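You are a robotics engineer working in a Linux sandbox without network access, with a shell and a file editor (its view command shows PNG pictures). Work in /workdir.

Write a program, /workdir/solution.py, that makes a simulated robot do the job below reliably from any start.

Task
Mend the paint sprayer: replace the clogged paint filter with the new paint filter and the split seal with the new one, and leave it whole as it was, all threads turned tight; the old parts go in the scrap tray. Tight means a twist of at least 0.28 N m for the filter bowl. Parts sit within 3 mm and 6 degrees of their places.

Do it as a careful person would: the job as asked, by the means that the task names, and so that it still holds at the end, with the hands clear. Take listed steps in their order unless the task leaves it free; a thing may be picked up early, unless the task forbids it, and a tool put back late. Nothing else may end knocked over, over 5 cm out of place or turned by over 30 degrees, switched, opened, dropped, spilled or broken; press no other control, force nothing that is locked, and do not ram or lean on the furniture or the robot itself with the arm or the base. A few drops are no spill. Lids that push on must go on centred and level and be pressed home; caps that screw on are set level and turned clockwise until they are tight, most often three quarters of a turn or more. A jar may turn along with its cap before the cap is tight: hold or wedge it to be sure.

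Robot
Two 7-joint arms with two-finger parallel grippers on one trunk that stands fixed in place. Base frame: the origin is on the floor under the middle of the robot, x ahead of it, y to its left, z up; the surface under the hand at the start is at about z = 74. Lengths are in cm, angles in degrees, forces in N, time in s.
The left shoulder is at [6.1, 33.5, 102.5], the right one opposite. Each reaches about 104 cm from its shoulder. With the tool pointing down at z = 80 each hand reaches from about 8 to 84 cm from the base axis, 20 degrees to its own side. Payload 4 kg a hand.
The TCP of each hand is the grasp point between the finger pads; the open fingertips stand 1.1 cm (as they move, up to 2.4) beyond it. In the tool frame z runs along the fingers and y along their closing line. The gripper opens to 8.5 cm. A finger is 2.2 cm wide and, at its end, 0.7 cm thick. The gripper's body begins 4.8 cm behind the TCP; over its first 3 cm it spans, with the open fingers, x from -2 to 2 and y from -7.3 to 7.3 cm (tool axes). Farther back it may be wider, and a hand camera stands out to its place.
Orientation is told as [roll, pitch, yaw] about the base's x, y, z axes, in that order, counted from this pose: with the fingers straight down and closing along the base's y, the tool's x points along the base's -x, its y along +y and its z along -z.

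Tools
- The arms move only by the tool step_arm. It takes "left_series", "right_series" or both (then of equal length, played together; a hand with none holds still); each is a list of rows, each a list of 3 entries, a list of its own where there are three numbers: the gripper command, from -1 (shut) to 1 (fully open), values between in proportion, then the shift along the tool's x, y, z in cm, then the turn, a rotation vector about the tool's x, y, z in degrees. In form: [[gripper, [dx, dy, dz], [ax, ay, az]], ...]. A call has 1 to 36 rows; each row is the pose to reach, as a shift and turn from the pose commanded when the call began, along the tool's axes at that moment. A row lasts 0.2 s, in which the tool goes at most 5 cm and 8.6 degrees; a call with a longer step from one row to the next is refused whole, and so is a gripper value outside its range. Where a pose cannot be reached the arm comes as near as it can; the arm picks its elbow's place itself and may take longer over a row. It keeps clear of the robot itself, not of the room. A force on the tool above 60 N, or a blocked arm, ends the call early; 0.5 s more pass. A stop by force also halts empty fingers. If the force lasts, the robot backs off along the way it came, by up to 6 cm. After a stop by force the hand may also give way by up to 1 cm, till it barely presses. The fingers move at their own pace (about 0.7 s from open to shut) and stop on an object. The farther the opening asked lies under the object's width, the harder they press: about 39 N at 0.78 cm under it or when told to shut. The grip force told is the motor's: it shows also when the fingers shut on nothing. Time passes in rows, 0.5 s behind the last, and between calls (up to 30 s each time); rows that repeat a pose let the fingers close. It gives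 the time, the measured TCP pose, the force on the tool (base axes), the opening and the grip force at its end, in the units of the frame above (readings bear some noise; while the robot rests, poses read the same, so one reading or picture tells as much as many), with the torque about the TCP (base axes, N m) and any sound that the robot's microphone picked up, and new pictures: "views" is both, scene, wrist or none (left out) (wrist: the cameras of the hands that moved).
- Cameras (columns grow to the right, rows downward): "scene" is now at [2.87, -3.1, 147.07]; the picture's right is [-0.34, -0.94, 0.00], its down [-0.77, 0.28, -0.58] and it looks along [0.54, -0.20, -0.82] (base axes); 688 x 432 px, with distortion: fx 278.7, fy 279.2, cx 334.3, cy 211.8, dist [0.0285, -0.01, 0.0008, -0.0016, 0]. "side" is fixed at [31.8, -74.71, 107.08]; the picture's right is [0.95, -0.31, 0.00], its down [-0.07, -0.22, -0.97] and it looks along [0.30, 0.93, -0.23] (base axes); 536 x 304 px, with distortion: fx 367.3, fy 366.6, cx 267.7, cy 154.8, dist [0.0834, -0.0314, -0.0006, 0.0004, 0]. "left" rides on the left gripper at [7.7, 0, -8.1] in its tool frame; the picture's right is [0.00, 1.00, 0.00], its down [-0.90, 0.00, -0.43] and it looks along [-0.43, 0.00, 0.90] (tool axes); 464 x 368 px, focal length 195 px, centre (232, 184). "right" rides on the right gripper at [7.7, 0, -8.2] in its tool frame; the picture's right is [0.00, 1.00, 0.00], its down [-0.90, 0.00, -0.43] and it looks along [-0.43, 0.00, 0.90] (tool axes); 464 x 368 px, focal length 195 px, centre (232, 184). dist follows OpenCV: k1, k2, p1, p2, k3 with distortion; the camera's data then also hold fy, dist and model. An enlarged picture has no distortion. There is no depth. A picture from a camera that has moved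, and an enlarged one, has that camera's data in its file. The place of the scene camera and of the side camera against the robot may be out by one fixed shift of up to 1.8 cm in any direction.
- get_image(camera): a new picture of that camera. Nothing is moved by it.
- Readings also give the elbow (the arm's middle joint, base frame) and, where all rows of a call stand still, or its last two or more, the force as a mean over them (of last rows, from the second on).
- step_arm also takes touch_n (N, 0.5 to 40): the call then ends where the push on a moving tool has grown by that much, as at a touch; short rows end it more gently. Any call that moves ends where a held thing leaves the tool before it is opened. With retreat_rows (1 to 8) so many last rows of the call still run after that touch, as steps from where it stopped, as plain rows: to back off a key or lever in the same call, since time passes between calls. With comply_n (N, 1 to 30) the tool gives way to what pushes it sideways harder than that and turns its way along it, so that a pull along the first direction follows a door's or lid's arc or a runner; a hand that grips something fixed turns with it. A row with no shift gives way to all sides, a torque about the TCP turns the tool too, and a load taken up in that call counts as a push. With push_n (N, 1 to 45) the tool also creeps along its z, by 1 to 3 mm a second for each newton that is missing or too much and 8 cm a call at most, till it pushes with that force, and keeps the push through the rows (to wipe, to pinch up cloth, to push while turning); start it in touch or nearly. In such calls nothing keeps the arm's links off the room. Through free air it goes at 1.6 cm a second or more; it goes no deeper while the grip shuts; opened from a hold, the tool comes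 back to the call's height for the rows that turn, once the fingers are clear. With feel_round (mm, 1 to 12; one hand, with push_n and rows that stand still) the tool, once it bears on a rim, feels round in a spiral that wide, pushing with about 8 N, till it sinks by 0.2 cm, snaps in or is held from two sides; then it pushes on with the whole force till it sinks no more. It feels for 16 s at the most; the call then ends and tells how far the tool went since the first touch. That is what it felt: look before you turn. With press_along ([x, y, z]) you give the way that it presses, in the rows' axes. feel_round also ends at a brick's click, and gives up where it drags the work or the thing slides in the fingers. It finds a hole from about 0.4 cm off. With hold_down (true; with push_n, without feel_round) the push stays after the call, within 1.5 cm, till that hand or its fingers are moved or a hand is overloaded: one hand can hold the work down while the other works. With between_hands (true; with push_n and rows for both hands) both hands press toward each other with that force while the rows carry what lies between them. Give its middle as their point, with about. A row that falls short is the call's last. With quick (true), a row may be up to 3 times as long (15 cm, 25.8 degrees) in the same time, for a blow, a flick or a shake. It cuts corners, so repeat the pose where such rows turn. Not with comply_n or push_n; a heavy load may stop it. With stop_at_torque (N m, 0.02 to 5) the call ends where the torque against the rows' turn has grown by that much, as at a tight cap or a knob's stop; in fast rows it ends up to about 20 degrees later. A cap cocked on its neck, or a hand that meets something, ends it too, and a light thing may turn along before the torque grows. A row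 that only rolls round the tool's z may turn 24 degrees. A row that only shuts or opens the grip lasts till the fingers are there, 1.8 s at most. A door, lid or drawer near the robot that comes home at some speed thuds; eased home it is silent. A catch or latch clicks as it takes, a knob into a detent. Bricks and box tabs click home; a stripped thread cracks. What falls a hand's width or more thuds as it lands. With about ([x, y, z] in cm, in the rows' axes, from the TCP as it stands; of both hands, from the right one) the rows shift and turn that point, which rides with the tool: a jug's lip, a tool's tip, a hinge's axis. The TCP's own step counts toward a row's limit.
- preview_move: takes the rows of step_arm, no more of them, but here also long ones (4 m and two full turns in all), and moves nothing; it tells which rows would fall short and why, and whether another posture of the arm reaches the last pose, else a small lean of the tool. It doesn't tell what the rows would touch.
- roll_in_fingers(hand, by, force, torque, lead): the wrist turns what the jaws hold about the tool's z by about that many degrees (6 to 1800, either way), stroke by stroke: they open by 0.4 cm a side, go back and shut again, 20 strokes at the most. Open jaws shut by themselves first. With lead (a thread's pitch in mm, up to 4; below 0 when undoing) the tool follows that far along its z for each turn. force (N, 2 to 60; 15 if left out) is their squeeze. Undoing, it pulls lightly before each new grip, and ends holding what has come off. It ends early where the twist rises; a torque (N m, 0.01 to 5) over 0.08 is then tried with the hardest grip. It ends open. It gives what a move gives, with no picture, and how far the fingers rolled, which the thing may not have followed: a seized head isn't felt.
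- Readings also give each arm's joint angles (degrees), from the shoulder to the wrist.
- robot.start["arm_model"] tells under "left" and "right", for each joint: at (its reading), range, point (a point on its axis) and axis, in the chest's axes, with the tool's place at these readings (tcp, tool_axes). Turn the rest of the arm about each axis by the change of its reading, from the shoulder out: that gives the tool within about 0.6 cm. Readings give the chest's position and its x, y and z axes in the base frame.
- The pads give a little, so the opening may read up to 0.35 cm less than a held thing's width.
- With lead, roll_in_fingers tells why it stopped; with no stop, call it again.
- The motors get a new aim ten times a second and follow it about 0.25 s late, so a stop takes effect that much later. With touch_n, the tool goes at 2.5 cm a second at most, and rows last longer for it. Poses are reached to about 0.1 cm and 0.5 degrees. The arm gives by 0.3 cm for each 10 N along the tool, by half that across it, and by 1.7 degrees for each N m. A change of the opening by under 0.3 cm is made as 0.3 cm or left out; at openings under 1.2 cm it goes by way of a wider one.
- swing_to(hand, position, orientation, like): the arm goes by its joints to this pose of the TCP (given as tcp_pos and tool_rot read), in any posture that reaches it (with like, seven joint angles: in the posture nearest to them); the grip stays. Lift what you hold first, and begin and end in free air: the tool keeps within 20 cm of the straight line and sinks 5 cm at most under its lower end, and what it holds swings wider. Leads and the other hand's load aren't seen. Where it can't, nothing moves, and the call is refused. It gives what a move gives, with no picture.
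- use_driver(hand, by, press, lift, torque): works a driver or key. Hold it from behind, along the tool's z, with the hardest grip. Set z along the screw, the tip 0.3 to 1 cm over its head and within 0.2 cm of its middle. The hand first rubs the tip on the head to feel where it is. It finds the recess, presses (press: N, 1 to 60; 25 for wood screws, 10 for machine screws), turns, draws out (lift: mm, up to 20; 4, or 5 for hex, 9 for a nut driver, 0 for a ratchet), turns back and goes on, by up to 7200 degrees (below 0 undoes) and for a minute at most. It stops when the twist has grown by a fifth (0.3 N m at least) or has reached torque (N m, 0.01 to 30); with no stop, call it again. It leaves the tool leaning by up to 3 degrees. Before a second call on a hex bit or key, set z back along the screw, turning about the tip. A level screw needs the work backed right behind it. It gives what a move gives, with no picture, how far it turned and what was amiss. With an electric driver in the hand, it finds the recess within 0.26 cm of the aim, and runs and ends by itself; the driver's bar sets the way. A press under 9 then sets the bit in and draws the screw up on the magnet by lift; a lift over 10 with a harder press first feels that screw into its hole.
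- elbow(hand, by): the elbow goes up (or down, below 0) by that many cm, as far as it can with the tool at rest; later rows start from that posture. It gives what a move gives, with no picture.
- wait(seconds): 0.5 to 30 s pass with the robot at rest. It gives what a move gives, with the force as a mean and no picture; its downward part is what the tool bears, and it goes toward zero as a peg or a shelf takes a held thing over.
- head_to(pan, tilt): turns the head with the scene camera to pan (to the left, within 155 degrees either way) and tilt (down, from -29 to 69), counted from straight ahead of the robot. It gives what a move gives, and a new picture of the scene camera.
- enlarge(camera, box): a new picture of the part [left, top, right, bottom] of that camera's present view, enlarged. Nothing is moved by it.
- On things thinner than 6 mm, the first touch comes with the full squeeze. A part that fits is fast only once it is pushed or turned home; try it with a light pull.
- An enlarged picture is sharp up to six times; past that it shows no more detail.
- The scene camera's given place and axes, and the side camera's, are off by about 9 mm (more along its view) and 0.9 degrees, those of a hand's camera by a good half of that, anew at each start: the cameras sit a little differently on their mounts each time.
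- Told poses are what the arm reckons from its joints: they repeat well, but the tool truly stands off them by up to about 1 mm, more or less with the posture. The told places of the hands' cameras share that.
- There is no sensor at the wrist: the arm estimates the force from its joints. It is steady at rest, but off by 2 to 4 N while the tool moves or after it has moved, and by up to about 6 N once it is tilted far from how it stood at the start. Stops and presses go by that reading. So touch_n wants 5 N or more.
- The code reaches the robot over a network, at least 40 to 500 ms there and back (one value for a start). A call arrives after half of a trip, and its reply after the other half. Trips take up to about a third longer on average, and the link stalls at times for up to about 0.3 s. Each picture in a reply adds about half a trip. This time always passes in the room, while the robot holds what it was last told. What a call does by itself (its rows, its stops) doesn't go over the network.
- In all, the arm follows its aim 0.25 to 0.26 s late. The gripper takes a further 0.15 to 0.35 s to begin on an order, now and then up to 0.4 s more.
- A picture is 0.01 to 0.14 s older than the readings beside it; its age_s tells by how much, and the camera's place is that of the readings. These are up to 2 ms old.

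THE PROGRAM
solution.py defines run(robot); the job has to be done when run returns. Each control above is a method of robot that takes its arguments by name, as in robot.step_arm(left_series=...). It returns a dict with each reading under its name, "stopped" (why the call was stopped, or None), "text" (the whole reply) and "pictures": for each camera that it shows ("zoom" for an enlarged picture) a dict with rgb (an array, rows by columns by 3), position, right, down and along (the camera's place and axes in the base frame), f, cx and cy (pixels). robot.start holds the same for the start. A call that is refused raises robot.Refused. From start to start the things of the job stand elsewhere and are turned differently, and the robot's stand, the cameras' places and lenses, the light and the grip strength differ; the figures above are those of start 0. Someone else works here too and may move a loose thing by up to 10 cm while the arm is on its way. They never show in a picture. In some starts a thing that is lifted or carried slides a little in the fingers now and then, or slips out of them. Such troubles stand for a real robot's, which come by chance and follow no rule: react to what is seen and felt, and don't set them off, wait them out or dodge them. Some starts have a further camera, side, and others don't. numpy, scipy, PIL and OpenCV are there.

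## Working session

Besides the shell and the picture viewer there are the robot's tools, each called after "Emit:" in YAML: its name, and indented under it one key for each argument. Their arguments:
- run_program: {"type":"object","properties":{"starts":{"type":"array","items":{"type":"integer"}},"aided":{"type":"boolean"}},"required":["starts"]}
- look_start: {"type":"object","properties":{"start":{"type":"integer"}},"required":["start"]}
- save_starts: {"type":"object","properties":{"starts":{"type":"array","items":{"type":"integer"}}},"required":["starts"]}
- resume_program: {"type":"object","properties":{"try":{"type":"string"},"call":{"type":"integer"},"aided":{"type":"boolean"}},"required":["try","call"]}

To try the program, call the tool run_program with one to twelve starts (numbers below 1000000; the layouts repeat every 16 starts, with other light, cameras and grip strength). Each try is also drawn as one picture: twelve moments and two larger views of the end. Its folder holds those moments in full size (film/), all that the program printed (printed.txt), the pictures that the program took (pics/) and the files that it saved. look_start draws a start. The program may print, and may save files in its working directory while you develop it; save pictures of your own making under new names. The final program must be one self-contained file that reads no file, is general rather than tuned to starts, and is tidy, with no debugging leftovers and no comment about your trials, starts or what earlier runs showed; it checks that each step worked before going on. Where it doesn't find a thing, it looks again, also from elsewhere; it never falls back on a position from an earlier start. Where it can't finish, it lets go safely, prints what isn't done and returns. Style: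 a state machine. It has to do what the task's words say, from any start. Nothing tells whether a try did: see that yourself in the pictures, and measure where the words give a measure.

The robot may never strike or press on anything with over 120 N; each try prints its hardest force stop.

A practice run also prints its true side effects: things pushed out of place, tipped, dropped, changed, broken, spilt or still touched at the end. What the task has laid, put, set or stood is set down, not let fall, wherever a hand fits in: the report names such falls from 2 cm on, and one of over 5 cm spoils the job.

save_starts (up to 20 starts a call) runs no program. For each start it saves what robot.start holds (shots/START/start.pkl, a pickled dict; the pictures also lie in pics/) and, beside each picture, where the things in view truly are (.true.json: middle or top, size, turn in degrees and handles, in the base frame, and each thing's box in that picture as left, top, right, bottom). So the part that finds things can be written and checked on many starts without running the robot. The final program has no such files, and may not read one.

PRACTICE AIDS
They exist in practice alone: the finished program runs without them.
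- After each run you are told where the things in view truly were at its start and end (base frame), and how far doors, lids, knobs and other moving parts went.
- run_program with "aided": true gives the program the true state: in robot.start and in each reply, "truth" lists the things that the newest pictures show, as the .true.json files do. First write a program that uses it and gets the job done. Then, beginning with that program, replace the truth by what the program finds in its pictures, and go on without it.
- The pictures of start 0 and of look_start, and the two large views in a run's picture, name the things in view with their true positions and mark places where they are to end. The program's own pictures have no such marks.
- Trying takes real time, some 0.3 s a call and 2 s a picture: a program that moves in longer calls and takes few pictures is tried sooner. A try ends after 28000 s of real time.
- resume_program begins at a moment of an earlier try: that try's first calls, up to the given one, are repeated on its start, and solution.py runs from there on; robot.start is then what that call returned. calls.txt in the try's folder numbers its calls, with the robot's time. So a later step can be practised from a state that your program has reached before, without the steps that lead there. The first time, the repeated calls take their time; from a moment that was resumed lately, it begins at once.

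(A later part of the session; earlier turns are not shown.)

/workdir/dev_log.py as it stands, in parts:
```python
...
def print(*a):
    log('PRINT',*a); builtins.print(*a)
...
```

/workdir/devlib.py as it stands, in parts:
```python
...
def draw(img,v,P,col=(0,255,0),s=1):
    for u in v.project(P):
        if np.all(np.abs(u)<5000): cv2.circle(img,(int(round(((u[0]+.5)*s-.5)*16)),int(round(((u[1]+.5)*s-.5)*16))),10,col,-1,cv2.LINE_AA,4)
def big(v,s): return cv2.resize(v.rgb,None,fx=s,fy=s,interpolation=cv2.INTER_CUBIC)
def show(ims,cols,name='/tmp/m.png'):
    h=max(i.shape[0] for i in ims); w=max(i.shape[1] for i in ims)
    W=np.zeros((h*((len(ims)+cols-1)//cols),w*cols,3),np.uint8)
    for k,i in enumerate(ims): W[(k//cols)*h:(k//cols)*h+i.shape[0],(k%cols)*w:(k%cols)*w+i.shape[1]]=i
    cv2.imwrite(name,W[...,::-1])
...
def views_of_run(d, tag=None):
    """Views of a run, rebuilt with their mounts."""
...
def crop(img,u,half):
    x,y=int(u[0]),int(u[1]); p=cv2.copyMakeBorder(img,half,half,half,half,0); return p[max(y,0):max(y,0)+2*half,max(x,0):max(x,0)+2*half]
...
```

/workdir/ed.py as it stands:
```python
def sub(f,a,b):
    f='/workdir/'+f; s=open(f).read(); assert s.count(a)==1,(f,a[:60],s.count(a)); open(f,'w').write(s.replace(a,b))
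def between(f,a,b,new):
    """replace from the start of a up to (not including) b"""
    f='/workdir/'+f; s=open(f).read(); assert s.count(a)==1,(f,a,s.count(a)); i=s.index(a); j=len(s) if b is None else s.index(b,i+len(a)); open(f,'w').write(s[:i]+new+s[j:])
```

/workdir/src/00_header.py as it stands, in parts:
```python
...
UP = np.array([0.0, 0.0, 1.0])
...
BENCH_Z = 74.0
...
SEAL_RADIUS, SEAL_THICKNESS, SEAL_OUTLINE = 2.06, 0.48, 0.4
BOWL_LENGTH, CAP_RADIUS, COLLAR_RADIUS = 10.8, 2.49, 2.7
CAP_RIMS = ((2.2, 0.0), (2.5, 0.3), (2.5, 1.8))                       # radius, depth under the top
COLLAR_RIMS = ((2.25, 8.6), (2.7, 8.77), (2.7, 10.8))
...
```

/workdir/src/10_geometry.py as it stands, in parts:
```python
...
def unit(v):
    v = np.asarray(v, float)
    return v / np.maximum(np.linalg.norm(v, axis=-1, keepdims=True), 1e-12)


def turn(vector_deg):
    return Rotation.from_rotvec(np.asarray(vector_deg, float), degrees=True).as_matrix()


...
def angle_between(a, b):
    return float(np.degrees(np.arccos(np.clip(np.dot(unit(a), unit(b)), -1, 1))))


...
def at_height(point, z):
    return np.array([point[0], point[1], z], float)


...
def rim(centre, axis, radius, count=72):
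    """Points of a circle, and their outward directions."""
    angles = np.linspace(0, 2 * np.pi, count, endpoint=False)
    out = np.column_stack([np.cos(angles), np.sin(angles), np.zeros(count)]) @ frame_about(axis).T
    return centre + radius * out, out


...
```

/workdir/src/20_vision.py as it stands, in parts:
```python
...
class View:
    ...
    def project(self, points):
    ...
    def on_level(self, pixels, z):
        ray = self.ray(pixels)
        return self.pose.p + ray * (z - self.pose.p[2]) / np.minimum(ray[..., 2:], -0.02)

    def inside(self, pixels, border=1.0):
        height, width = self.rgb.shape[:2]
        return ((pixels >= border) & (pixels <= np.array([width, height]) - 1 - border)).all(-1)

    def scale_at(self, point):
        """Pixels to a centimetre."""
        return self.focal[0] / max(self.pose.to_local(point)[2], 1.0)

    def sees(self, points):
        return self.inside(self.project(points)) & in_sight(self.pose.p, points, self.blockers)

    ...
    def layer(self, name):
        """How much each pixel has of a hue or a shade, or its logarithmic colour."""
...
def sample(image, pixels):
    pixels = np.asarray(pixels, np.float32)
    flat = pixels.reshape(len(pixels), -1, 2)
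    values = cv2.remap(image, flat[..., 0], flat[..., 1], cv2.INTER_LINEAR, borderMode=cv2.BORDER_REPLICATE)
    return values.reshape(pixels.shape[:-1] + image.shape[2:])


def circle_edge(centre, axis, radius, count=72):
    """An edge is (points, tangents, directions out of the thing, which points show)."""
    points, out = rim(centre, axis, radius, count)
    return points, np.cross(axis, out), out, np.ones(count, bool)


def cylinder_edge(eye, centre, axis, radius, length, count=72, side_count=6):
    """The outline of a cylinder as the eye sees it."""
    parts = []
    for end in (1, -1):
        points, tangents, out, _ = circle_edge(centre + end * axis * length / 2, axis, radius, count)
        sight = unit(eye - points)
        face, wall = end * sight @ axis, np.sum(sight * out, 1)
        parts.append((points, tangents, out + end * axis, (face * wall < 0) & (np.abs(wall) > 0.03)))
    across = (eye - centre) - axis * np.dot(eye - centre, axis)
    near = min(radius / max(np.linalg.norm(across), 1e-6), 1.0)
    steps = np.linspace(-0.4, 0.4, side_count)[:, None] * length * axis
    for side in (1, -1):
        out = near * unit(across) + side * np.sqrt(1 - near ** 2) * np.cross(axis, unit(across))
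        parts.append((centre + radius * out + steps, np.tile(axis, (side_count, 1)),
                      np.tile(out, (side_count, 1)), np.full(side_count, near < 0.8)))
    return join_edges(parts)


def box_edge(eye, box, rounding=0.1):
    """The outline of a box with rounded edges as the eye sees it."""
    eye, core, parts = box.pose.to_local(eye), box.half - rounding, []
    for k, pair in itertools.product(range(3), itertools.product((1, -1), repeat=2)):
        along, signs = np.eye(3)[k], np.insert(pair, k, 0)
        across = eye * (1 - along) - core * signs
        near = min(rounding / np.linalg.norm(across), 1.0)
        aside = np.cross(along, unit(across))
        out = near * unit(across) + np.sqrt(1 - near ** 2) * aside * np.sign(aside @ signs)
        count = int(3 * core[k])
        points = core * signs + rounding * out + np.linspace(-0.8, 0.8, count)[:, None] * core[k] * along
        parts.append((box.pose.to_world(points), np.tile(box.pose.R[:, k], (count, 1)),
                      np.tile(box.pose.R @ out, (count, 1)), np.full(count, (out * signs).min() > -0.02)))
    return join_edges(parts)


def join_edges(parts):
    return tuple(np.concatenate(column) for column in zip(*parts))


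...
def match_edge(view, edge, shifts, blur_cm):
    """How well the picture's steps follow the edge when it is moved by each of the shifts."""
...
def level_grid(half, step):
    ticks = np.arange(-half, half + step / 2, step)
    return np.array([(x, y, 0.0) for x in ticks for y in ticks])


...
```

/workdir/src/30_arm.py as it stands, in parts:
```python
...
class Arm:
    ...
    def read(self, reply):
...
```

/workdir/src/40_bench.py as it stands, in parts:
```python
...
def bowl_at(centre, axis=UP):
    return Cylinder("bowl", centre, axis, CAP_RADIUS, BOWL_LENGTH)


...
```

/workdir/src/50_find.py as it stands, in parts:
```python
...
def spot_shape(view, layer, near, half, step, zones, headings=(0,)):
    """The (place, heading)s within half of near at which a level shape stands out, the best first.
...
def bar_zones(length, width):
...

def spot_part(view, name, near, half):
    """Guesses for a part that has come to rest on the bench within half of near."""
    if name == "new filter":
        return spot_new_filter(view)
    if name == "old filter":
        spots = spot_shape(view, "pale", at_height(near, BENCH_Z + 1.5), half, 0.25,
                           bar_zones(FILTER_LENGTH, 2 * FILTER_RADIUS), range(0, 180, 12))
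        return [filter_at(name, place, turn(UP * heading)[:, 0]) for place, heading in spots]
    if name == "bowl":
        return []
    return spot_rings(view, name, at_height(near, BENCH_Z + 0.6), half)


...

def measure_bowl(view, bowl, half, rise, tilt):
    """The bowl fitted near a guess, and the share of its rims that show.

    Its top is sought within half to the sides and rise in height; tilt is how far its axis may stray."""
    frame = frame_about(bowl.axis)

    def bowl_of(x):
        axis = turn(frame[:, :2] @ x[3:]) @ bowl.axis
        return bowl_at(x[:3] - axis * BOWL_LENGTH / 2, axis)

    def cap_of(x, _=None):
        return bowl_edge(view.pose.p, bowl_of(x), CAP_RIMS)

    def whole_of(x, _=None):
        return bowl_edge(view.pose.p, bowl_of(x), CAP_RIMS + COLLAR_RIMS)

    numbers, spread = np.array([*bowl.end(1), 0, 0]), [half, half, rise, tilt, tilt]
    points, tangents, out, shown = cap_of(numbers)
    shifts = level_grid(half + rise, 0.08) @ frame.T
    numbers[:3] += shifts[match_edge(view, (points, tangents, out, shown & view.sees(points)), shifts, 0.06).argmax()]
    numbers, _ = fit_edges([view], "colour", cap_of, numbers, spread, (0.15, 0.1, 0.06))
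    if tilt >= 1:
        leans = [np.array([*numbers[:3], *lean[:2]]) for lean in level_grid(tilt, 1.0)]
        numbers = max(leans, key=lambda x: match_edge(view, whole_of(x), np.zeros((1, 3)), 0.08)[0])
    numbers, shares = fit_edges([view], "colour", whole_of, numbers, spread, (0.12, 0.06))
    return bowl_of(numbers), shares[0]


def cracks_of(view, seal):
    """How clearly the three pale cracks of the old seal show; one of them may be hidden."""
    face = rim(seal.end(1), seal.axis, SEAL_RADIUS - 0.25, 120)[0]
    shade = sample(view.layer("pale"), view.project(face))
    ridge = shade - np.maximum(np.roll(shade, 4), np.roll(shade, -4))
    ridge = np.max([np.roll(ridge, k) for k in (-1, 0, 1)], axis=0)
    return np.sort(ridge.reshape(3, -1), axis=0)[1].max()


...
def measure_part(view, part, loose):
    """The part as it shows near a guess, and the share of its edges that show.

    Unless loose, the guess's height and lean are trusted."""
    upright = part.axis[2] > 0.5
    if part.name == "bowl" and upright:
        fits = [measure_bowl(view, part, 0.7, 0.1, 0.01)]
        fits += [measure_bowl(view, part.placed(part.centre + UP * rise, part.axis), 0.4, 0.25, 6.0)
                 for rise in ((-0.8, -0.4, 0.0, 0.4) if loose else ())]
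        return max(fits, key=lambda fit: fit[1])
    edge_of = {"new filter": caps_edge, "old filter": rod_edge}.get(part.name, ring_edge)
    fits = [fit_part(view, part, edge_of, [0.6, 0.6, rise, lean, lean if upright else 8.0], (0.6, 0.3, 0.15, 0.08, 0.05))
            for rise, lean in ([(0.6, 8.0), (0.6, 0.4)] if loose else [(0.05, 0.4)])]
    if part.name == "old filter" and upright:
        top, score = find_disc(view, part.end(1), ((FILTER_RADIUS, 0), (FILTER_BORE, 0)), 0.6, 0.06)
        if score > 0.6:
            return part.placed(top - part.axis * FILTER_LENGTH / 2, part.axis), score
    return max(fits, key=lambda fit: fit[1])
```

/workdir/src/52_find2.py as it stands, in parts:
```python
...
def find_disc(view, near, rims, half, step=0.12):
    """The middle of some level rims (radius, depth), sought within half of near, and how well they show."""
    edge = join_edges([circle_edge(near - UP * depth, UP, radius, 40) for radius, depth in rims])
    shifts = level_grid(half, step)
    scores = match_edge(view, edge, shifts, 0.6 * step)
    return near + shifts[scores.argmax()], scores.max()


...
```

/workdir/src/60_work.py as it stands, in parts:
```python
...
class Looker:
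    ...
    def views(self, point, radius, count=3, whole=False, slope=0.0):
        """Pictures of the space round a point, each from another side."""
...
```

View /tmp/m.png

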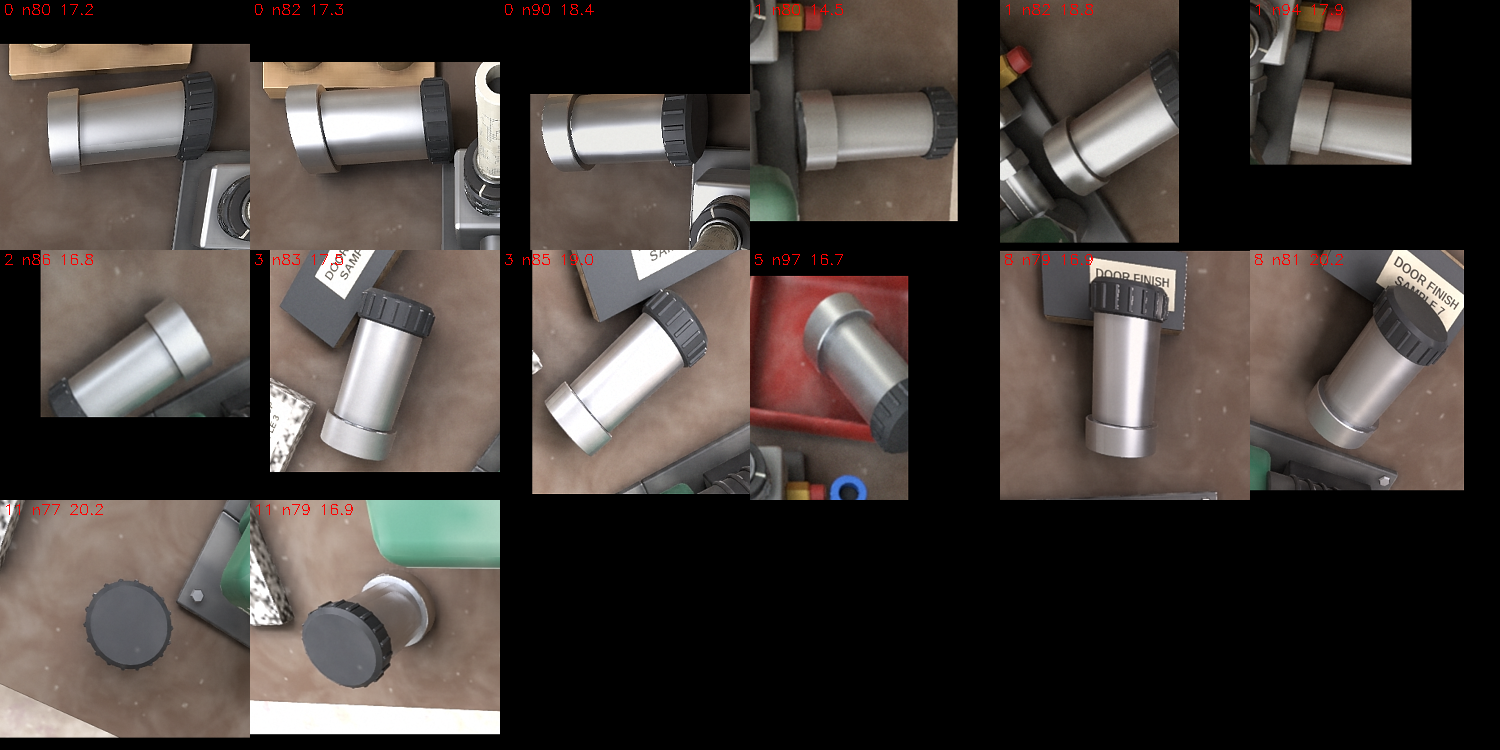

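```bash
cd /workdir && cp -r src src_bak_035 && python - <<'EOF'
from ed import *
sub('src/00_header.py','''BOWL_LENGTH, CAP_RADIUS, COLLAR_RADIUS = 10.8, 2.49, 2.7
''','''BOWL_LENGTH, CAP_RADIUS, CAP_LENGTH, TUBE_RADIUS = 10.8, 2.49, 1.8, 2.25
BOWL_STEPS = ((2.5, 0.15, 1.8), (2.25, 1.8, 8.7), (2.7, 8.7, 10.8))   # radius, from and to depth under the top
''')
sub('src/50_find.py','''    if name == "bowl":
        return []
''','''    if name == "bowl":
        return spot_bowl(view, near, half)
''')
sub('src/50_find.py','''def spot_part(view, name, near, half):''','''def spot_bowl(view, near, half):
    """Guesses for the bowl: standing, from its round cap; lying, from its pale tube."""
    top, _ = find_disc(view, at_height(near, BENCH_Z + BOWL_LENGTH), CAP_RIMS[:2], half, 0.25)
    guesses = [bowl_at(top - UP * BOWL_LENGTH / 2)]
    for place, heading in spot_shape(view, "pale", at_height(near, BENCH_Z + 2.6), half, 0.25,
                                     bar_zones(BOWL_LENGTH - CAP_LENGTH, 2 * TUBE_RADIUS), range(0, 180, 12)):
        ways = [sign * turn(UP * heading)[:, 0] for sign in (1, -1)]
        way = max(ways, key=lambda way: sample(view.layer("dark"), view.project([place + 5.4 * way + UP])))
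        guesses.append(bowl_at(place + way * CAP_LENGTH / 2, way))
    return guesses


def spot_part(view, name, near, half):''')
sub('src/50_find.py','''def measure_bowl(view, bowl, half, rise, tilt):''','''def flank_edge(eye, bowl):
    """The edges of the bowl as an eye at its side sees them."""
    parts = []
    for radius, start, end in BOWL_STEPS:
        middle = bowl.end(1) - bowl.axis * (start + end) / 2
        parts.append(side_edges(eye, middle, bowl.axis, radius, end - start, int(3 * (end - start))))
        for sign in (1, -1) if radius > TUBE_RADIUS else ():
            points, tangents, out, _ = circle_edge(middle + sign * bowl.axis * (end - start) / 2, bowl.axis, radius, 40)
            parts.append((points, tangents, out + sign * bowl.axis, np.sum(unit(eye - points) * out, 1) > 0.2))
    return join_edges(parts)


def measure_bowl(view, bowl, half, rise, tilt):''')
between('src/20_vision.py','''    across = (eye - centre) - axis * np.dot(eye - centre, axis)''','''def box_edge''','''    return join_edges(parts + [side_edges(eye, centre, axis, radius, length, side_count)])


def side_edges(eye, centre, axis, radius, length, count):
    """The two straight lines of that outline."""
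    across = (eye - centre) - axis * np.dot(eye - centre, axis)
    near = min(radius / max(np.linalg.norm(across), 1e-6), 1.0)
    steps, parts = np.linspace(-0.4, 0.4, count)[:, None] * length * axis, []
    for side in (1, -1):
        out = near * unit(across) + side * np.sqrt(1 - near ** 2) * np.cross(axis, unit(across))
        parts.append((centre + radius * out + steps, np.tile(axis, (count, 1)),
                      np.tile(out, (count, 1)), np.full(count, near < 0.8)))
    return join_edges(parts)


''')
sub('src/50_find.py','''    if part.name == "bowl" and upright:''','''    if part.name == "bowl" and angle_between(view.pose.p - part.end(1), part.axis) < 60:''')
sub('src/50_find.py','''{"new filter": caps_edge, "old filter": rod_edge}''','''{"new filter": caps_edge, "old filter": rod_edge, "bowl": flank_edge}''')
EOF
cat > t21.py <<'EOF'
exec(open('devlib.py').read())
ims=[]
for s in (0,1,2,3,5,7,8,11,4,10,12,13):
    d=glob.glob(f'runs/035_start{s}')[0]
    vs=views_of_run(d,'locate')
    t=vs[-1].truth.get('filter bowl'); c=np.array(t['centre'])
    for v in vs:
        if v.r['n']<70: continue
        mid=v.on_level(v.centre,76.0)
        whole=v.focal[0]<200
        t0=time.time()
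        gs=spot_part(v,'bowl',mid,22.0 if whole else 11.0)
        t1=time.time()
        fits=[measure_part(v,g,True) for g in gs]
        ins=v.inside(v.project(c),10)
        print(s,v.r['n'],'W' if whole else 'Z','IN ' if ins else 'out',f'{t1-t0:.1f} {time.time()-t1:.1f}',' | '.join(f"{'S' if p.axis[2]>.5 else 'L'} {sh:.2f} d{np.linalg.norm(p.centre-c):.1f} t{angle_between(p.axis,UP):.0f}" for p,sh in fits))
EOF
python t21.py
```

```text
0 80 Z IN  0.4 1.0 S 0.31 d12.6 t8
0 82 Z IN  0.4 1.5 S 0.38 d12.2 t2 | L 0.27 d10.9 t90 | L 0.44 d17.8 t90
0 90 Z IN  0.4 2.7 S 0.43 d15.2 t9 | L 0.42 d11.5 t88 | L 0.34 d15.1 t90 | L 0.43 d20.4 t87 | L 0.60 d20.7 t95
0 92 Z IN  0.4 1.2 S 0.47 d13.7 t6 | L 0.27 d10.2 t89
1 80 Z IN  0.4 1.5 S 0.40 d2.2 t8 | L 0.53 d1.7 t90 | L 0.47 d11.2 t86
1 82 Z IN  0.4 1.4 S 0.29 d4.1 t4 | L 0.37 d3.3 t87 | L 0.31 d11.6 t89
1 86 Z out 0.4 1.6 S 0.43 d9.6 t9 | L 0.40 d13.0 t94 | L 0.43 d3.8 t90 | L 0.45 d8.9 t90
1 88 Z out 0.4 1.4 S 0.42 d11.8 t6 | L 0.34 d13.6 t90 | L 0.25 d11.2 t94
1 94 Z IN  0.4 2.7 S 0.38 d16.4 t0 | L 0.41 d11.0 t90 | L 0.39 d7.1 t92 | L 0.26 d20.9 t90 | L 0.66 d22.5 t95
1 96 Z out 0.4 1.2 S 0.50 d12.1 t11 | L 0.30 d12.1 t93
2 84 Z IN  0.3 1.6 S 0.28 d10.2 t9 | L 0.54 d1.7 t88 | L 0.58 d12.2 t91 | L 0.18 d9.6 t90
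2 86 Z IN  0.4 1.6 S 0.24 d4.4 t6 | L 0.72 d0.6 t89 | L 0.24 d5.8 t97 | L 0.20 d7.2 t89
2 94 Z out 0.4 1.2 S 0.31 d18.1 t10 | L 0.25 d21.1 t89
2 96 Z out 0.4 1.6 S 0.43 d18.1 t8 | L 0.22 d28.7 t95 | L 0.31 d18.4 t90 | L 0.54 d26.0 t90
2 100 Z out 0.3 1.6 S 0.42 d22.9 t5 | L 0.54 d19.1 t90 | L 0.34 d24.6 t95 | L 0.13 d28.8 t90
2 102 Z out 0.4 1.1 S 0.37 d17.3 t8 | L 0.36 d19.8 t86
2 107 Z out 0.4 1.7 S 0.36 d26.9 t6 | L 0.38 d19.0 t85 | L 0.31 d24.2 t96 | L 0.27 d27.0 t90
2 110 Z out 0.4 1.9 S 0.40 d22.9 t4 | L 0.24 d25.7 t90 | L 0.24 d18.9 t91 | L 0.48 d19.3 t83 | L 0.39 d23.9 t89
3 83 Z IN  0.4 1.9 S 0.42 d5.6 t6 | L 0.82 d0.3 t88 | L 0.23 d6.3 t90 | L 0.35 d8.8 t90 | L 0.09 d8.0 t90
3 85 Z IN  0.4 1.3 S 0.26 d3.4 t3 | L 0.45 d0.6 t91
3 94 Z out 0.4 1.7 S 0.29 d21.1 t4 | L 0.27 d25.5 t81 | L 0.27 d25.4 t84 | L 0.20 d24.3 t90
3 96 Z out 0.4 1.2 S 0.40 d24.3 t8 | L 0.45 d24.3 t94
3 101 Z out 0.3 1.9 S 0.47 d29.1 t7 | L 0.39 d25.2 t90 | L 0.31 d29.4 t88 | L 0.25 d33.2 t91 | L 0.14 d34.0 t90
3 103 Z out 0.4 2.7 S 0.49 d19.9 t6 | L 0.33 d23.4 t89 | L 0.20 d18.8 t90 | L 0.31 d25.4 t90 | L 0.50 d14.8 t90
5 79 Z out 0.4 1.5 S 0.34 d21.9 t8 | L 0.39 d26.3 t92 | L 0.45 d25.3 t95
5 81 Z out 0.4 2.0 S 0.38 d20.2 t10 | L 0.25 d18.1 t87 | L 0.27 d25.2 t90 | L 0.31 d28.3 t89 | L 0.44 d29.6 t90
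5 90 Z out 0.4 1.8 S 0.35 d19.0 t3 | L 0.35 d16.4 t84 | L 0.37 d14.2 t90 | L 0.25 d13.1 t90
5 92 Z out 0.4 1.8 S 0.45 d11.9 t8 | L 0.36 d17.9 t90 | L 0.40 d13.8 t83 | L 0.50 d6.2 t88
5 97 Z IN  0.4 1.6 S 0.48 d12.3 t7 | L 0.51 d16.4 t80 | L 0.31 d12.4 t90
5 99 Z out 0.4 2.0 S 0.58 d27.3 t6 | L 0.40 d18.8 t86 | L 0.30 d23.7 t88 | L 0.25 d21.5 t88 | L 0.38 d30.7 t85
5 104 Z out 0.4 1.3 S 0.41 d11.8 t5 | L 0.27 d14.0 t91
5 106 Z out 0.4 1.7 S 0.40 d12.1 t7 | L 0.57 d5.5 t90 | L 0.18 d16.7 t90 | L 0.33 d12.3 t90
7 78 Z out 0.4 1.3 S 0.29 d33.4 t9 | L 0.19 d27.5 t90
7 80 Z out 0.4 2.3 S 0.11 d39.2 t8 | L 0.30 d33.1 t88 | L 0.29 d28.4 t94
7 88 Z out 0.4 2.2 S 0.24 d19.9 t10 | L 0.30 d17.2 t90 | L 0.09 d15.4 t82
7 90 Z out 0.4 1.0 S 0.35 d22.8 t2
7 94 Z out 0.4 1.5 S 0.48 d23.5 t7 | L 0.42 d23.4 t88 | L 0.22 d22.4 t93
7 96 Z out 0.4 1.3 S 0.31 d19.7 t7 | L 0.00 d28.9 t90
8 79 Z IN  0.4 1.3 S 0.29 d3.8 t6 | L 0.64 d0.7 t79
8 81 Z IN  0.4 0.2 S 0.00 d28.2 t0
11 77 Z IN  0.4 1.0 S 0.86 d0.1 t0
11 79 Z IN  0.4 1.0 S 0.11 d13.4 t3
11 87 Z out 0.4 1.7 S 0.34 d20.0 t7 | L 0.44 d18.7 t91 | L 0.25 d26.3 t87 | L 0.29 d11.4 t82
11 89 Z out 0.4 1.3 S 0.26 d30.3 t6 | L 0.29 d25.3 t90
11 96 Z out 0.4 1.5 S 0.41 d25.2 t9 | L 0.28 d26.5 t90 | L 0.33 d21.2 t89
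11 99 Z out 0.4 1.5 S 0.40 d22.7 t7 | L 0.24 d23.4 t86 | L 0.50 d20.1 t87
4 78 Z out 0.4 1.2 S 0.15 d109.6 t6 | L 0.24 d112.8 t90
4 80 Z out 0.3 1.0 S 0.29 d107.9 t7
4 88 Z out 0.4 1.2 S 0.36 d115.2 t7 | L 0.34 d114.0 t90
4 90 Z out 0.4 1.2 S 0.27 d116.7 t0 | L 0.29 d111.8 t90
10 74 Z IN  0.4 1.0 S 0.13 d93.3 t8
10 76 Z IN  0.3 1.0 S 0.09 d89.7 t7
10 84 Z out 0.4 1.5 S 0.33 d100.9 t6 | L 0.32 d98.8 t91 | L 0.25 d93.9 t90
10 86 Z out 0.4 1.2 S 0.28 d108.5 t1 | L 0.15 d102.7 t89
10 92 Z out 0.4 1.4 S 0.27 d108.7 t6 | L 0.16 d102.6 t90 | L 0.22 d103.7 t90
10 94 Z out 0.4 1.2 S 0.33 d101.6 t7 | L 0.34 d100.5 t89
12 77 Z IN  0.3 1.0 S 0.16 d83.7 t6
12 79 Z out 0.3 1.0 S 0.23 d83.2 t6
12 91 Z out 0.3 1.6 S 0.41 d89.2 t4 | L 0.45 d87.5 t94 | L 0.31 d88.8 t89 | L 0.14 d87.2 t90
12 93 Z out 0.4 2.7 S 0.43 d94.0 t5 | L 0.34 d88.7 t90 | L 0.31 d85.5 t90 | L 0.30 d96.2 t90 | L 0.52 d90.7 t84
12 98 Z IN  0.4 1.5 S 0.47 d91.7 t3 | L 0.26 d88.1 t93 | L 0.26 d86.1 t92
12 100 Z out 0.4 1.2 S 0.22 d95.0 t6 | L 0.15 d94.2 t90
13 81 Z out 0.3 1.0 S 0.10 d115.5 t10
13 83 Z out 0.3 1.0 S 0.19 d115.0 t7
13 91 Z out 0.3 2.6 S 0.34 d137.9 t8 | L 0.31 d132.2 t86 | L 0.28 d138.3 t90 | L 0.32 d136.0 t90 | L 0.56 d134.3 t96
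13 93 Z out 0.3 1.2 S 0.47 d132.2 t7 | L 0.34 d132.0 t90
13 100 Z out 0.3 1.4 S 0.42 d132.1 t0 | L 0.34 d132.6 t90 | L 0.15 d136.4 t90
13 102 Z out 0.4 1.4 S 0.46 d134.2 t3 | L 0.23 d131.8 t90 | L 0.22 d127.2 t91
```

```bash
cd /workdir && python - <<'EOF'
import json
for l in open('runs/035_start0/views.jsonl'):
    r=json.loads(l); print(r['n'],r['tag'],round(r['f'],1),r['side'])
EOF
ls runs/035_start0/pics | grep png | tr '\n' ' '; tail -22 runs/035_start0/log.txt | cut -c1-200
```

```text
8 run/calibrate/look 579.3 left
10 run/calibrate/look 1105.2 left
12 run/calibrate/look 835.3 left
14 run/calibrate/look 659.0 left
16 run/calibrate/look 1158.6 left
18 run/calibrate/look 816.3 left
22 run/calibrate/look 865.5 right
24 run/calibrate/look 704.3 right
26 run/calibrate/look 798.2 right
28 run/calibrate/look 733.0 right
30 run/calibrate/look 1161.2 right
32 run/calibrate/look 1176.3 right
34 <genexpr>/views/look 532.1 right
37 <genexpr>/views/look 454.7 left
40 locate_tray/views/look 457.5 right
42 overviews/views/look 195.2 right
44 overviews/views/look 195.2 right
46 overviews/views/look 195.2 right
49 overviews/views/look 195.2 left
51 locate/views/look 463.5 left
53 locate/views/look 984.0 left
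55 free_places/views/look 195.2 left
58 take_off_bowl/reach_for/look 624.7 left
68 take_off_bowl/sight/look 359.2 left
80 locate/views/look 463.5 left
82 locate/views/look 552.6 left
84 overviews/views/look 195.2 left
86 overviews/views/look 195.2 left
88 overviews/views/look 195.2 left
90 locate/views/look 593.7 left
92 locate/views/look 598.6 left
94 overviews/views/look 195.2 left
97 overviews/views/look 195.2 right
99 overviews/views/look 195.2 right
102 overviews/views/look 195.2 left
000_left.png 000_right.png 000_scene.png 000_side.png 001_right.png 002_left.png 006_scene.png 007_zoom.png 009_zoom.png 012_zoom.png 015_zoom.png 017_zoom.png 020_zoom.png 022_zoom.png 028_zoom.png 030_zoom.png 033_zoom.png 035_zoom.png 038_zoom.png 041_zoom.png 043_zoom.png 047_zoom.png 051_zoom.png 054_right.png 056_right.png 059_right.png 063_left.png 066_zoom.png 068_zoom.png 071_left.png 074_zoom.png 087_zoom.png 101_zoom.png 103_zoom.png 106_left.png 108_left.png 110_left.png 112_zoom.png 115_zoom.png 117_left.png 120_right.png 123_right.png 126_left.png [ 68  276.5   8.6] see bowl [58.95  5.1  95.06] [ 0. -0.  1.] 0.82 1 truth ([59.0, 5.0, 95.1], 0)
[ 68  276.5   8.7] sight bowl [-0.09 -0.01  5.3 ] [-0.01  0.   -1.  ] neck [58.89  5.38 74.  ] 0.25
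[ 72  285.6   8.9] step_arm {'views': 'none'} -> ['heard: thud']
[ 73  287.6   8.9] DROPPED bowl 0.7 [68.5   5.43 92.22]
[ 73  287.6   8.9] PRINT take_off_bowl: dev drop
[ 73  287.6   8.9] STATE recover
[ 78  300.4   8.9] STATE decide
[ 78  300.4   8.9] STATE find_part
[ 80  304.8  10.9] see bowl [59.38  4.94 83.82] [ 0.06 -0.01  1.  ] 0.41 2 truth ([67.5, -0.5, 76.6], 91)
[ 82  309.4  12.9] see bowl [59.1  5.1 86.2] [ 0.04 -0.    1.  ] 0.46 2 truth ([67.5, -0.5, 76.6], 91)
[ 84  314.4  15.1] see bowl [58.96  5.06 85.28] [0.03 0.05 1.  ] 0.52 2 truth ([67.5, -0.5, 76.6], 91)
[ 86  319.6  17.5] see bowl [58.55  4.48 84.95] [-0.03 -0.03  1.  ] 0.49 2 truth ([67.5, -0.5, 76.6], 91)
[ 88  324.8  20.0] see bowl [59.33  4.91 85.77] [ 0.11 -0.05  0.99] 0.64 2 truth ([67.5, -0.5, 76.6], 91)
[ 90  330.4  23.6] see bowl [58.96  4.97 84.87] [0.04 0.05 1.  ] 0.4 3 truth ([67.5, -0.5, 76.6], 91)
[ 92  337.9  27.2] see bowl [59.9   5.38 84.89] [ 0.09 -0.04  0.99] 0.33 3 truth ([67.5, -0.5, 76.6], 91)
[ 94  344.2  29.9] see bowl [58.98  5.58 85.84] [ 0.04 -0.07  1.  ] 0.39 2 truth ([67.5, -0.5, 76.6], 91)
[ 97  354.3  32.5] see bowl [59.73  4.35 86.15] [-0.01  0.06  1.  ] 0.52 2 truth ([67.5, -0.5, 76.6], 91)
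[102  366.6  32.8] LOCATED bowl False   truth ([67.5, -0.5, 76.6], 91)
[102  366.6  32.8] PRINT The bowl does not show anywhere.
[102  366.6  32.8] STATE decide
[102  366.6  32.8] STATE give_up
[105  373.1  32.8] PRINT Not done: the clogged filter is not in the tray; the split seal is not in the tray; the new seal is not fitted; the new filter is not fitted; the bowl is not on; the bowl is n
```

```bash
cd /workdir && cat > t21.py <<'EOF'
exec(open('devlib.py').read())
from multiprocessing import Pool
def one(s):
    cv2.setNumThreads(1)
    d=glob.glob(f'runs/035_start{s}')[0]; out=[]
    vs=[v for v in views_of_run(d) if v.r['n']>=70 and 'views' in v.r['tag']]
    t=vs[-1].truth.get('filter bowl'); c=np.array(t['centre'])
    for v in vs:
        whole=v.focal[0]<200
        ins=v.inside(v.project(c),10) and c[2]>70
        mid=c+[3,-2,0] if ins else v.on_level(v.centre,76.0)
        gs=spot_part(v,'bowl',mid,22.0 if whole else 11.0)
        fits=[measure_part(v,g,True) for g in gs]
        good=[f for f in fits if np.linalg.norm(f[0].centre-c)<2.2 and abs(angle_between(f[0].axis,UP)-t['tilt'])<25]
        bad=[f for f in fits if not any(f is g for g in good)]
        out.append((s,v.r['n'],whole,ins,max([f[1] for f in good],default=0),max([f[1] for f in bad],default=0),[(round(np.linalg.norm(p.centre-c),1),round(angle_between(p.axis,UP)-t['tilt'])) for p,_ in good],round(v.scale_at(c),1)))
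    return out
if __name__=='__main__':
    R=sum(Pool(8).map(one,(0,1,2,3,5,7,8,11,4,10,12,13)),[])
    for r in R:
        if r[3]: print(r[0],r[1],'W' if r[2] else 'Z',f'good {r[4]:.2f} bad {r[5]:.2f}',[(float(a),b) for a,b in r[6]],r[7])
    print('false',np.round(sorted([r[5] for r in R])[::-1][:15],2))
EOF
nproc; time python t21.py
```

```text
2
0 80 Z good 0.77 bad 0.32 [(0.4, -1)] 17.2
0 82 Z good 0.82 bad 0.48 [(0.2, -2)] 17.3
0 84 W good 0.91 bad 0.70 [(0.1, -1)] 4.8
0 86 W good 0.85 bad 0.82 [(0.1, 0)] 4.6
0 88 W good 0.79 bad 0.58 [(0.5, -1)] 4.7
0 90 Z good 0.68 bad 0.42 [(0.5, -1)] 18.4
0 92 Z good 0.38 bad 0.36 [(0.5, -9)] 19.5
0 97 W good 0.88 bad 0.57 [(0.4, -1)] 4.5
0 99 W good 0.77 bad 0.58 [(1.4, -15)] 5.3
1 80 Z good 0.51 bad 0.44 [(1.7, -1)] 14.5
1 82 Z good 0.00 bad 0.40 [] 18.8
1 84 W good 0.57 bad 0.69 [(1.9, -1)] 4.5
1 90 W good 0.67 bad 0.72 [(1.8, -1)] 4.5
1 92 W good 0.00 bad 0.73 [] 4.9
1 94 Z good 0.53 bad 0.47 [(1.8, -2)] 17.9
1 98 W good 0.66 bad 0.49 [(2.1, -8)] 4.7
1 101 W good 0.66 bad 0.66 [(2.1, -5)] 4.4
1 106 W good 0.65 bad 0.52 [(1.3, -6)] 5.4
2 84 Z good 0.54 bad 0.28 [(1.7, -3)] 16.5
2 86 Z good 0.71 bad 0.25 [(0.6, -2)] 16.8
2 88 W good 0.00 bad 0.63 [] 3.9
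2 90 W good 0.00 bad 0.62 [] 5.5
2 92 W good 0.52 bad 0.50 [(1.2, 4)] 4.4
2 98 W good 0.53 bad 0.66 [(0.6, 2)] 4.5
2 105 W good 0.00 bad 0.63 [] 4.4
2 116 W good 0.76 bad 0.60 [(0.2, 0)] 5.0
3 83 Z good 0.82 bad 0.55 [(0.3, -3)] 17.5
3 85 Z good 0.00 bad 0.38 [] 19.0
3 92 W good 0.51 bad 0.60 [(2.0, -1)] 3.8
3 99 W good 0.57 bad 0.85 [(2.0, -2)] 4.3
3 111 W good 0.67 bad 0.68 [(0.6, -2)] 4.8
5 84 W good 0.86 bad 0.61 [(1.3, 6)] 4.7
5 86 W good 0.82 bad 0.60 [(1.6, 5)] 4.9
5 88 W good 0.77 bad 0.75 [(1.0, 4)] 4.7
5 97 Z good 0.00 bad 0.36 [] 16.7
5 102 W good 0.54 bad 0.72 [(2.1, 23)] 4.7
5 108 W good 0.00 bad 0.62 [] 6.0
7 82 W good 0.81 bad 0.62 [(0.3, -1)] 4.7
7 84 W good 0.79 bad 0.50 [(0.2, 2)] 4.4
7 86 W good 0.00 bad 0.69 [] 4.3
7 98 W good 0.61 bad 0.69 [(2.2, -10)] 4.7
7 100 W good 0.69 bad 0.73 [(2.2, -8)] 4.0
8 79 Z good 0.64 bad 0.29 [(0.7, 0)] 16.9
8 81 Z good 0.00 bad 0.43 [] 20.2
8 83 W good 0.62 bad 0.73 [(0.4, 20)] 4.0
8 97 W good 0.80 bad 0.62 [(0.6, 6)] 5.1
11 77 Z good 0.86 bad 0.70 [(0.1, 0)] 20.2
11 79 Z good 0.81 bad 0.51 [(0.1, 0)] 16.9
11 81 W good 0.00 bad 0.69 [] 4.0
11 83 W good 0.00 bad 0.74 [] 5.4
11 91 W good 0.84 bad 0.56 [(0.6, 1)] 5.5
11 105 W good 0.72 bad 0.75 [(0.2, 0)] 5.1
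false [0.96 0.85 0.85 0.82 0.75 0.75 0.75 0.75 0.75 0.74 0.74 0.74 0.74 0.74 0.73]
real	3m32.534s
user	6m53.365s
sys	0m5.314s
```

```bash
cd /workdir && python - <<'EOF'
from ed import *
between('src/50_find.py','''        ways = [sign * turn''','''    return guesses


def spot_part''','''        way = turn(UP * heading)[:, 0]
        guesses.append(max((bowl_at(place + sign * shift * way, sign * way) for sign in (1, -1)
                            for shift in np.arange(-2.4, 4.0, 0.3)), key=lambda bowl: shading_of(view, bowl)))
''')
sub('src/50_find.py','''def cracks_of(view, seal):''','''def shading_of(view, bowl):
    """How well the shades suit the bowl: from the side, a dark cap on a pale tube; from above, an even face."""
    top, sight = bowl.end(1), unit(view.pose.p - bowl.end(1))
    if angle_between(sight, bowl.axis) < 35:
        face = np.concatenate([rim(top, bowl.axis, radius, 16)[0] for radius in (0.6, 1.2, 1.8)])
        face = face[view.sees(face)]
        return 1 - 2 * np.ptp(np.percentile(sample(view.layer("dark"), view.project(face)), (10, 90))) if len(face) else 0
    out = rim(top, bowl.axis, 1.0, 36)[1]
    out = out[np.argsort(-out @ sight)[:9]]
    cap, tube = (sample(view.layer("dark"), view.project([top - depth * bowl.axis + radius * out for depth in depths]))
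                 for radius, depths in ((CAP_RADIUS, (0.6, 1.0, 1.4)), (TUBE_RADIUS, (2.5, 4.0, 5.5, 7.0))))
    return 1.5 * np.median(cap.min(0) - tube.max(0))


def cracks_of(view, seal):''')
EOF
cat > t21.py <<'EOF'
exec(open('devlib.py').read())
from multiprocessing import Pool
def one(s):
    cv2.setNumThreads(1)
    d=glob.glob(f'runs/035_start{s}')[0]; out=[]
    vs=[v for v in views_of_run(d) if v.r['n']>=70 and 'views' in v.r['tag']]
    t=vs[-1].truth.get('filter bowl'); c=np.array(t['centre'])
    for v in vs:
        whole=v.focal[0]<200
        ins=v.inside(v.project(c),10) and c[2]>70
        if not ins: continue
        mid=c+[3,-2,0] if ins else v.on_level(v.centre,76.0)
        gs=spot_part(v,'bowl',mid,22.0 if whole else 11.0)
        gs=[g for g in gs if shading_of(v,g)>0.2]
        fits=[measure_part(v,g,True) for g in gs]
        fits=[(p,sh,shading_of(v,p)) for p,sh in fits]
        good=[f for f in fits if np.linalg.norm(f[0].centre-c)<2.2 and abs(angle_between(f[0].axis,UP)-t['tilt'])<25]
        bad=[f for f in fits if not any(f is g for g in good)]
        F=lambda L:' '.join(f'({"S" if p.axis[2]>.5 else "L"} {sh:.2f} {k:.2f} d{np.linalg.norm(p.centre-c):.1f} t{angle_between(p.axis,UP)-t["tilt"]:.0f})' for p,sh,k in L)
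        out.append(f"{s} {v.r['n']} {'W' if whole else 'Z'} good {F(good)} bad {F([b for b in bad if min(b[1:])>.4])}")
    return out
if __name__=='__main__':
    print('\n'.join(sum(Pool(2).map(one,(0,1,2,3,5,7,8,11),1),[])))
EOF
time python t21.py
```

```text
0 80 Z good (L 0.77 1.18 d0.4 t-1) bad 
0 82 Z good (L 0.82 1.17 d0.2 t-2) bad 
0 84 W good (L 0.91 1.23 d0.1 t-1) bad (L 0.52 0.75 d9.7 t-1) (L 0.47 0.51 d23.0 t2)
0 86 W good (L 0.86 1.15 d0.0 t-1) bad (L 0.48 0.61 d28.8 t6)
0 88 W good (L 0.79 1.19 d0.5 t-1) bad 
0 90 Z good (L 0.69 1.10 d0.5 t-1) bad (L 0.44 0.50 d13.9 t-2)
0 92 Z good (L 0.80 1.07 d0.3 t-1) bad 
0 97 W good (L 0.88 1.17 d0.4 t0) bad 
0 99 W good (L 0.78 1.30 d0.2 t-1) bad (L 0.45 0.82 d6.7 t-1) (L 0.48 0.95 d28.5 t6)
1 80 Z good (L 0.85 1.16 d0.2 t-1) bad 
1 82 Z good (L 0.48 1.24 d1.8 t-1) bad 
1 84 W good (L 0.57 1.29 d1.9 t-1) bad (L 0.49 0.50 d12.3 t8) (L 0.63 0.48 d16.3 t-1)
1 90 W good (L 0.67 1.17 d1.9 t-2) bad (L 0.71 0.42 d11.3 t-1) (L 0.48 0.86 d25.2 t11) (L 0.49 0.60 d15.0 t5)
1 92 W good  bad (L 0.49 0.71 d26.6 t-3)
1 94 Z good (L 0.53 0.62 d1.8 t-2) bad (L 0.46 0.72 d11.2 t-3)
1 98 W good (L 0.85 1.13 d0.3 t1) bad 
1 101 W good (L 0.66 1.21 d2.1 t-6) bad (L 0.43 0.88 d26.0 t1)
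1 106 W good (L 0.79 1.06 d0.2 t4) bad 
2 84 Z good (L 0.54 -0.03 d1.7 t-3) bad 
2 86 Z good (L 0.71 1.11 d0.6 t-2) bad 
2 88 W good  bad (L 0.46 0.71 d23.5 t-1) (L 0.55 0.82 d12.6 t-1)
2 90 W good  bad (L 0.45 0.55 d13.1 t0) (L 0.43 0.49 d23.6 t-1)
2 92 W good  bad (L 0.60 0.45 d11.4 t-1) (L 0.60 0.53 d12.8 t-2)
2 98 W good (L 0.51 0.93 d0.6 t0) bad (S 0.61 0.76 d9.9 t-79)
2 105 W good  bad 
2 116 W good (L 0.76 1.03 d0.2 t-1) bad (S 0.60 0.72 d10.9 t-81) (L 0.54 0.63 d11.9 t2) (L 0.45 0.90 d13.2 t-6)
3 83 Z good (L 0.82 1.09 d0.3 t-3) bad 
3 85 Z good  bad 
3 92 W good (L 0.52 1.24 d2.0 t-1) bad 
3 99 W good (L 0.57 1.29 d2.0 t-1) bad (S 0.52 0.66 d8.3 t-84) (L 0.64 0.63 d10.3 t-2)
3 111 W good (L 0.66 1.09 d0.6 t-1) bad (S 0.50 0.64 d10.1 t-78) (L 0.62 0.57 d9.4 t-1)
5 84 W good (L 0.86 1.00 d1.3 t6) bad (L 0.44 0.91 d18.1 t17)
5 86 W good (L 0.82 0.75 d1.6 t5) bad (L 0.58 0.79 d15.8 t15) (L 0.79 0.51 d26.1 t16)
5 88 W good (L 0.78 0.98 d1.1 t3) bad (L 0.62 0.45 d16.0 t11)
5 97 Z good (L 0.64 0.65 d1.8 t6) bad 
5 102 W good (L 0.89 1.04 d0.8 t2) bad (L 0.64 0.60 d15.4 t15)
5 108 W good (L 0.64 1.17 d1.7 t18) bad (L 0.48 0.58 d17.9 t25)
7 82 W good (L 0.79 1.07 d0.3 t-0) bad (L 0.64 1.19 d29.2 t-1)
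7 84 W good (L 0.74 0.82 d0.7 t-1) bad (L 0.50 0.60 d29.2 t4)
7 86 W good (L 0.66 0.83 d2.1 t-9) bad 
7 98 W good (L 0.84 0.98 d0.4 t-1) bad 
7 100 W good (L 0.81 1.01 d0.3 t2) bad 
8 79 Z good (L 0.64 1.25 d0.7 t0) bad 
8 81 Z good  bad 
8 83 W good (L 0.58 2.32 d2.0 t18) bad 
8 97 W good (L 0.79 1.03 d0.5 t6) bad (S 0.62 0.68 d12.9 t-70) (L 0.56 0.61 d14.4 t13)
11 77 Z good (S 0.86 0.90 d0.1 t0) bad 
11 79 Z good (S 0.81 0.55 d0.1 t0) bad (L 0.56 0.51 d13.4 t88)
11 81 W good  bad (L 0.58 0.61 d23.4 t89)
11 83 W good  bad (L 0.49 0.57 d12.5 t91)
11 91 W good (S 0.84 0.92 d0.6 t1) bad (L 0.51 0.44 d13.3 t89)
11 105 W good (S 0.72 0.92 d0.2 t0) bad (L 0.62 0.65 d13.9 t90) (L 0.48 0.88 d23.8 t90)
real	0m50.981s
user	1m32.037s
sys	0m1.127s
```

```bash
cd /workdir && python - <<'EOF'
from ed import *
between('src/50_find.py','''        way = turn(UP * heading)[:, 0]
        guesses.append(max(''','''    return guesses


def spot_part''','''        way = turn(UP * heading)[:, 0]
        bowl = max((bowl_at(place + sign * shift * way, sign * way) for sign in (1, -1)
                    for shift in np.arange(-2.4, 4.0, 0.3)), key=lambda bowl: shading_of(view, bowl))
        swung, shifts = [bowl_at(bowl.centre, turn(UP * by) @ bowl.axis) for by in range(-12, 13, 4)], level_grid(2.4, 0.2)
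        scores = np.array([match_edge(view, flank_edge(view.pose.p, bowl), shifts, 0.15) for bowl in swung])
        k, shift = np.unravel_index(scores.argmax(), scores.shape)
        guesses.append(bowl_at(bowl.centre + shifts[shift], swung[k].axis))
''')
EOF
time python t21.py | cut -c1-150
```

```text
0 80 Z good (L 0.77 1.18 d0.4 t-1) bad 
0 82 Z good (L 0.83 1.18 d0.3 t-1) bad (L 0.53 0.76 d10.9 t-1)
0 84 W good (L 0.91 1.23 d0.2 t-2) bad 
0 86 W good (L 0.86 1.13 d0.1 t-1) bad 
0 88 W good (L 0.79 1.19 d0.5 t-1) bad 
0 90 Z good (L 0.68 1.08 d0.8 t1) bad 
0 92 Z good (L 0.87 1.06 d0.3 t-1) bad 
0 97 W good (L 0.88 1.13 d0.3 t-1) bad 
0 99 W good (L 0.82 1.27 d0.3 t1) bad 
1 80 Z good (L 0.85 1.17 d0.1 t-1) bad 
1 82 Z good (L 0.49 1.23 d1.8 t-1) bad 
1 84 W good  bad 
1 90 W good (L 0.61 1.22 d1.8 t-1) bad 
1 92 W good  bad 
1 94 Z good (L 0.54 0.62 d1.8 t-1) bad 
1 98 W good (L 0.85 1.13 d0.3 t1) bad 
1 101 W good  bad (L 0.59 0.57 d9.9 t4)
1 106 W good (L 0.78 1.06 d0.3 t4) bad 
2 84 Z good (L 0.54 -0.03 d1.7 t-4) bad 
2 86 Z good (L 0.71 1.11 d0.6 t-2) bad 
2 88 W good  bad 
2 90 W good  bad (L 0.47 0.62 d13.2 t-0)
2 92 W good (L 0.41 0.47 d1.7 t-3) bad 
2 98 W good (L 0.66 1.09 d0.5 t-1) bad (S 0.61 0.76 d9.9 t-79)
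2 105 W good  bad 
2 116 W good (L 0.77 1.02 d0.1 t0) bad (S 0.60 0.72 d10.9 t-81) (L 0.54 0.66 d11.9 t-1)
3 83 Z good (L 0.82 1.09 d0.3 t-3) bad 
3 85 Z good  bad 
3 92 W good  bad (L 0.69 0.43 d10.7 t-2)
3 99 W good  bad (S 0.52 0.66 d8.3 t-84) (L 0.65 0.59 d10.3 t-0)
3 111 W good (L 0.84 1.10 d0.2 t-1) bad (S 0.50 0.64 d10.1 t-78) (L 0.65 0.56 d9.5 t1)
5 84 W good (L 0.86 1.00 d1.3 t6) bad 
5 86 W good (L 0.82 0.76 d1.5 t5) bad 
5 88 W good (L 0.77 1.00 d1.0 t4) bad 
5 97 Z good  bad 
5 102 W good (L 0.90 1.03 d0.9 t1) bad 
5 108 W good  bad 
7 82 W good (L 0.79 1.08 d0.2 t-0) bad (L 0.70 1.18 d29.2 t0)
7 84 W good (L 0.79 0.90 d0.3 t1) bad 
7 86 W good  bad 
7 98 W good (L 0.85 0.99 d0.5 t-1) bad 
7 100 W good (L 0.79 1.02 d0.4 t1) bad 
8 79 Z good (L 0.54 0.83 d1.2 t9) bad 
8 81 Z good (L 0.70 1.14 d0.2 t-1) bad 
8 83 W good (L 0.59 2.31 d1.8 t19) bad 
8 97 W good (L 0.80 0.98 d0.6 t11) bad (S 0.62 0.68 d12.9 t-70) (L 0.57 0.62 d14.3 t11)
11 77 Z good (S 0.86 0.90 d0.1 t0) bad 
11 79 Z good (S 0.81 0.55 d0.1 t0) bad 
11 81 W good  bad 
11 83 W good  bad (L 0.49 0.54 d12.5 t90)
11 91 W good (S 0.84 0.92 d0.6 t1) bad 
11 105 W good (S 0.72 0.92 d0.2 t0) bad (L 0.61 0.64 d13.9 t90)
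real	0m49.194s
user	1m28.616s
sys	0m1.493s
```

```bash
cd /workdir && cat > t22.py <<'EOF'
exec(open('devlib.py').read())
ims=[]
for s,ns in ((1,(82,84,90,94,101)),(2,(84,88,92)),(3,(85,92,99)),(7,(86,))):
    d=glob.glob(f'runs/035_start{s}')[0]
    vs=[v for v in views_of_run(d) if v.r['n']>=70]
    t=vs[-1].truth.get('filter bowl'); c=np.array(t['centre'])
    for v in vs:
        if v.r['n'] not in ns: continue
        whole=v.focal[0]<200
        gs=spot_part(v,'bowl',c+[3,-2,0],22.0 if whole else 11.0)[1:]
        k=4 if whole else 1; im=big(v,k)
        for g in gs:
            e=flank_edge(v.pose.p,g); draw(im,v,e[0][e[3]],(0,255,0),k)
        draw(im,v,c[None],(255,0,0),k)
        ims.append(cv2.resize(crop(im,(v.project(c)+.5)*k,int(10*k*v.scale_at(c))),(370,370)))
        cv2.putText(ims[-1],f'{s} n{v.r["n"]}',(3,14),0,.5,(255,0,0),1)
show(ims,4)
EOF
python t22.py
```

```text
(no output)
```

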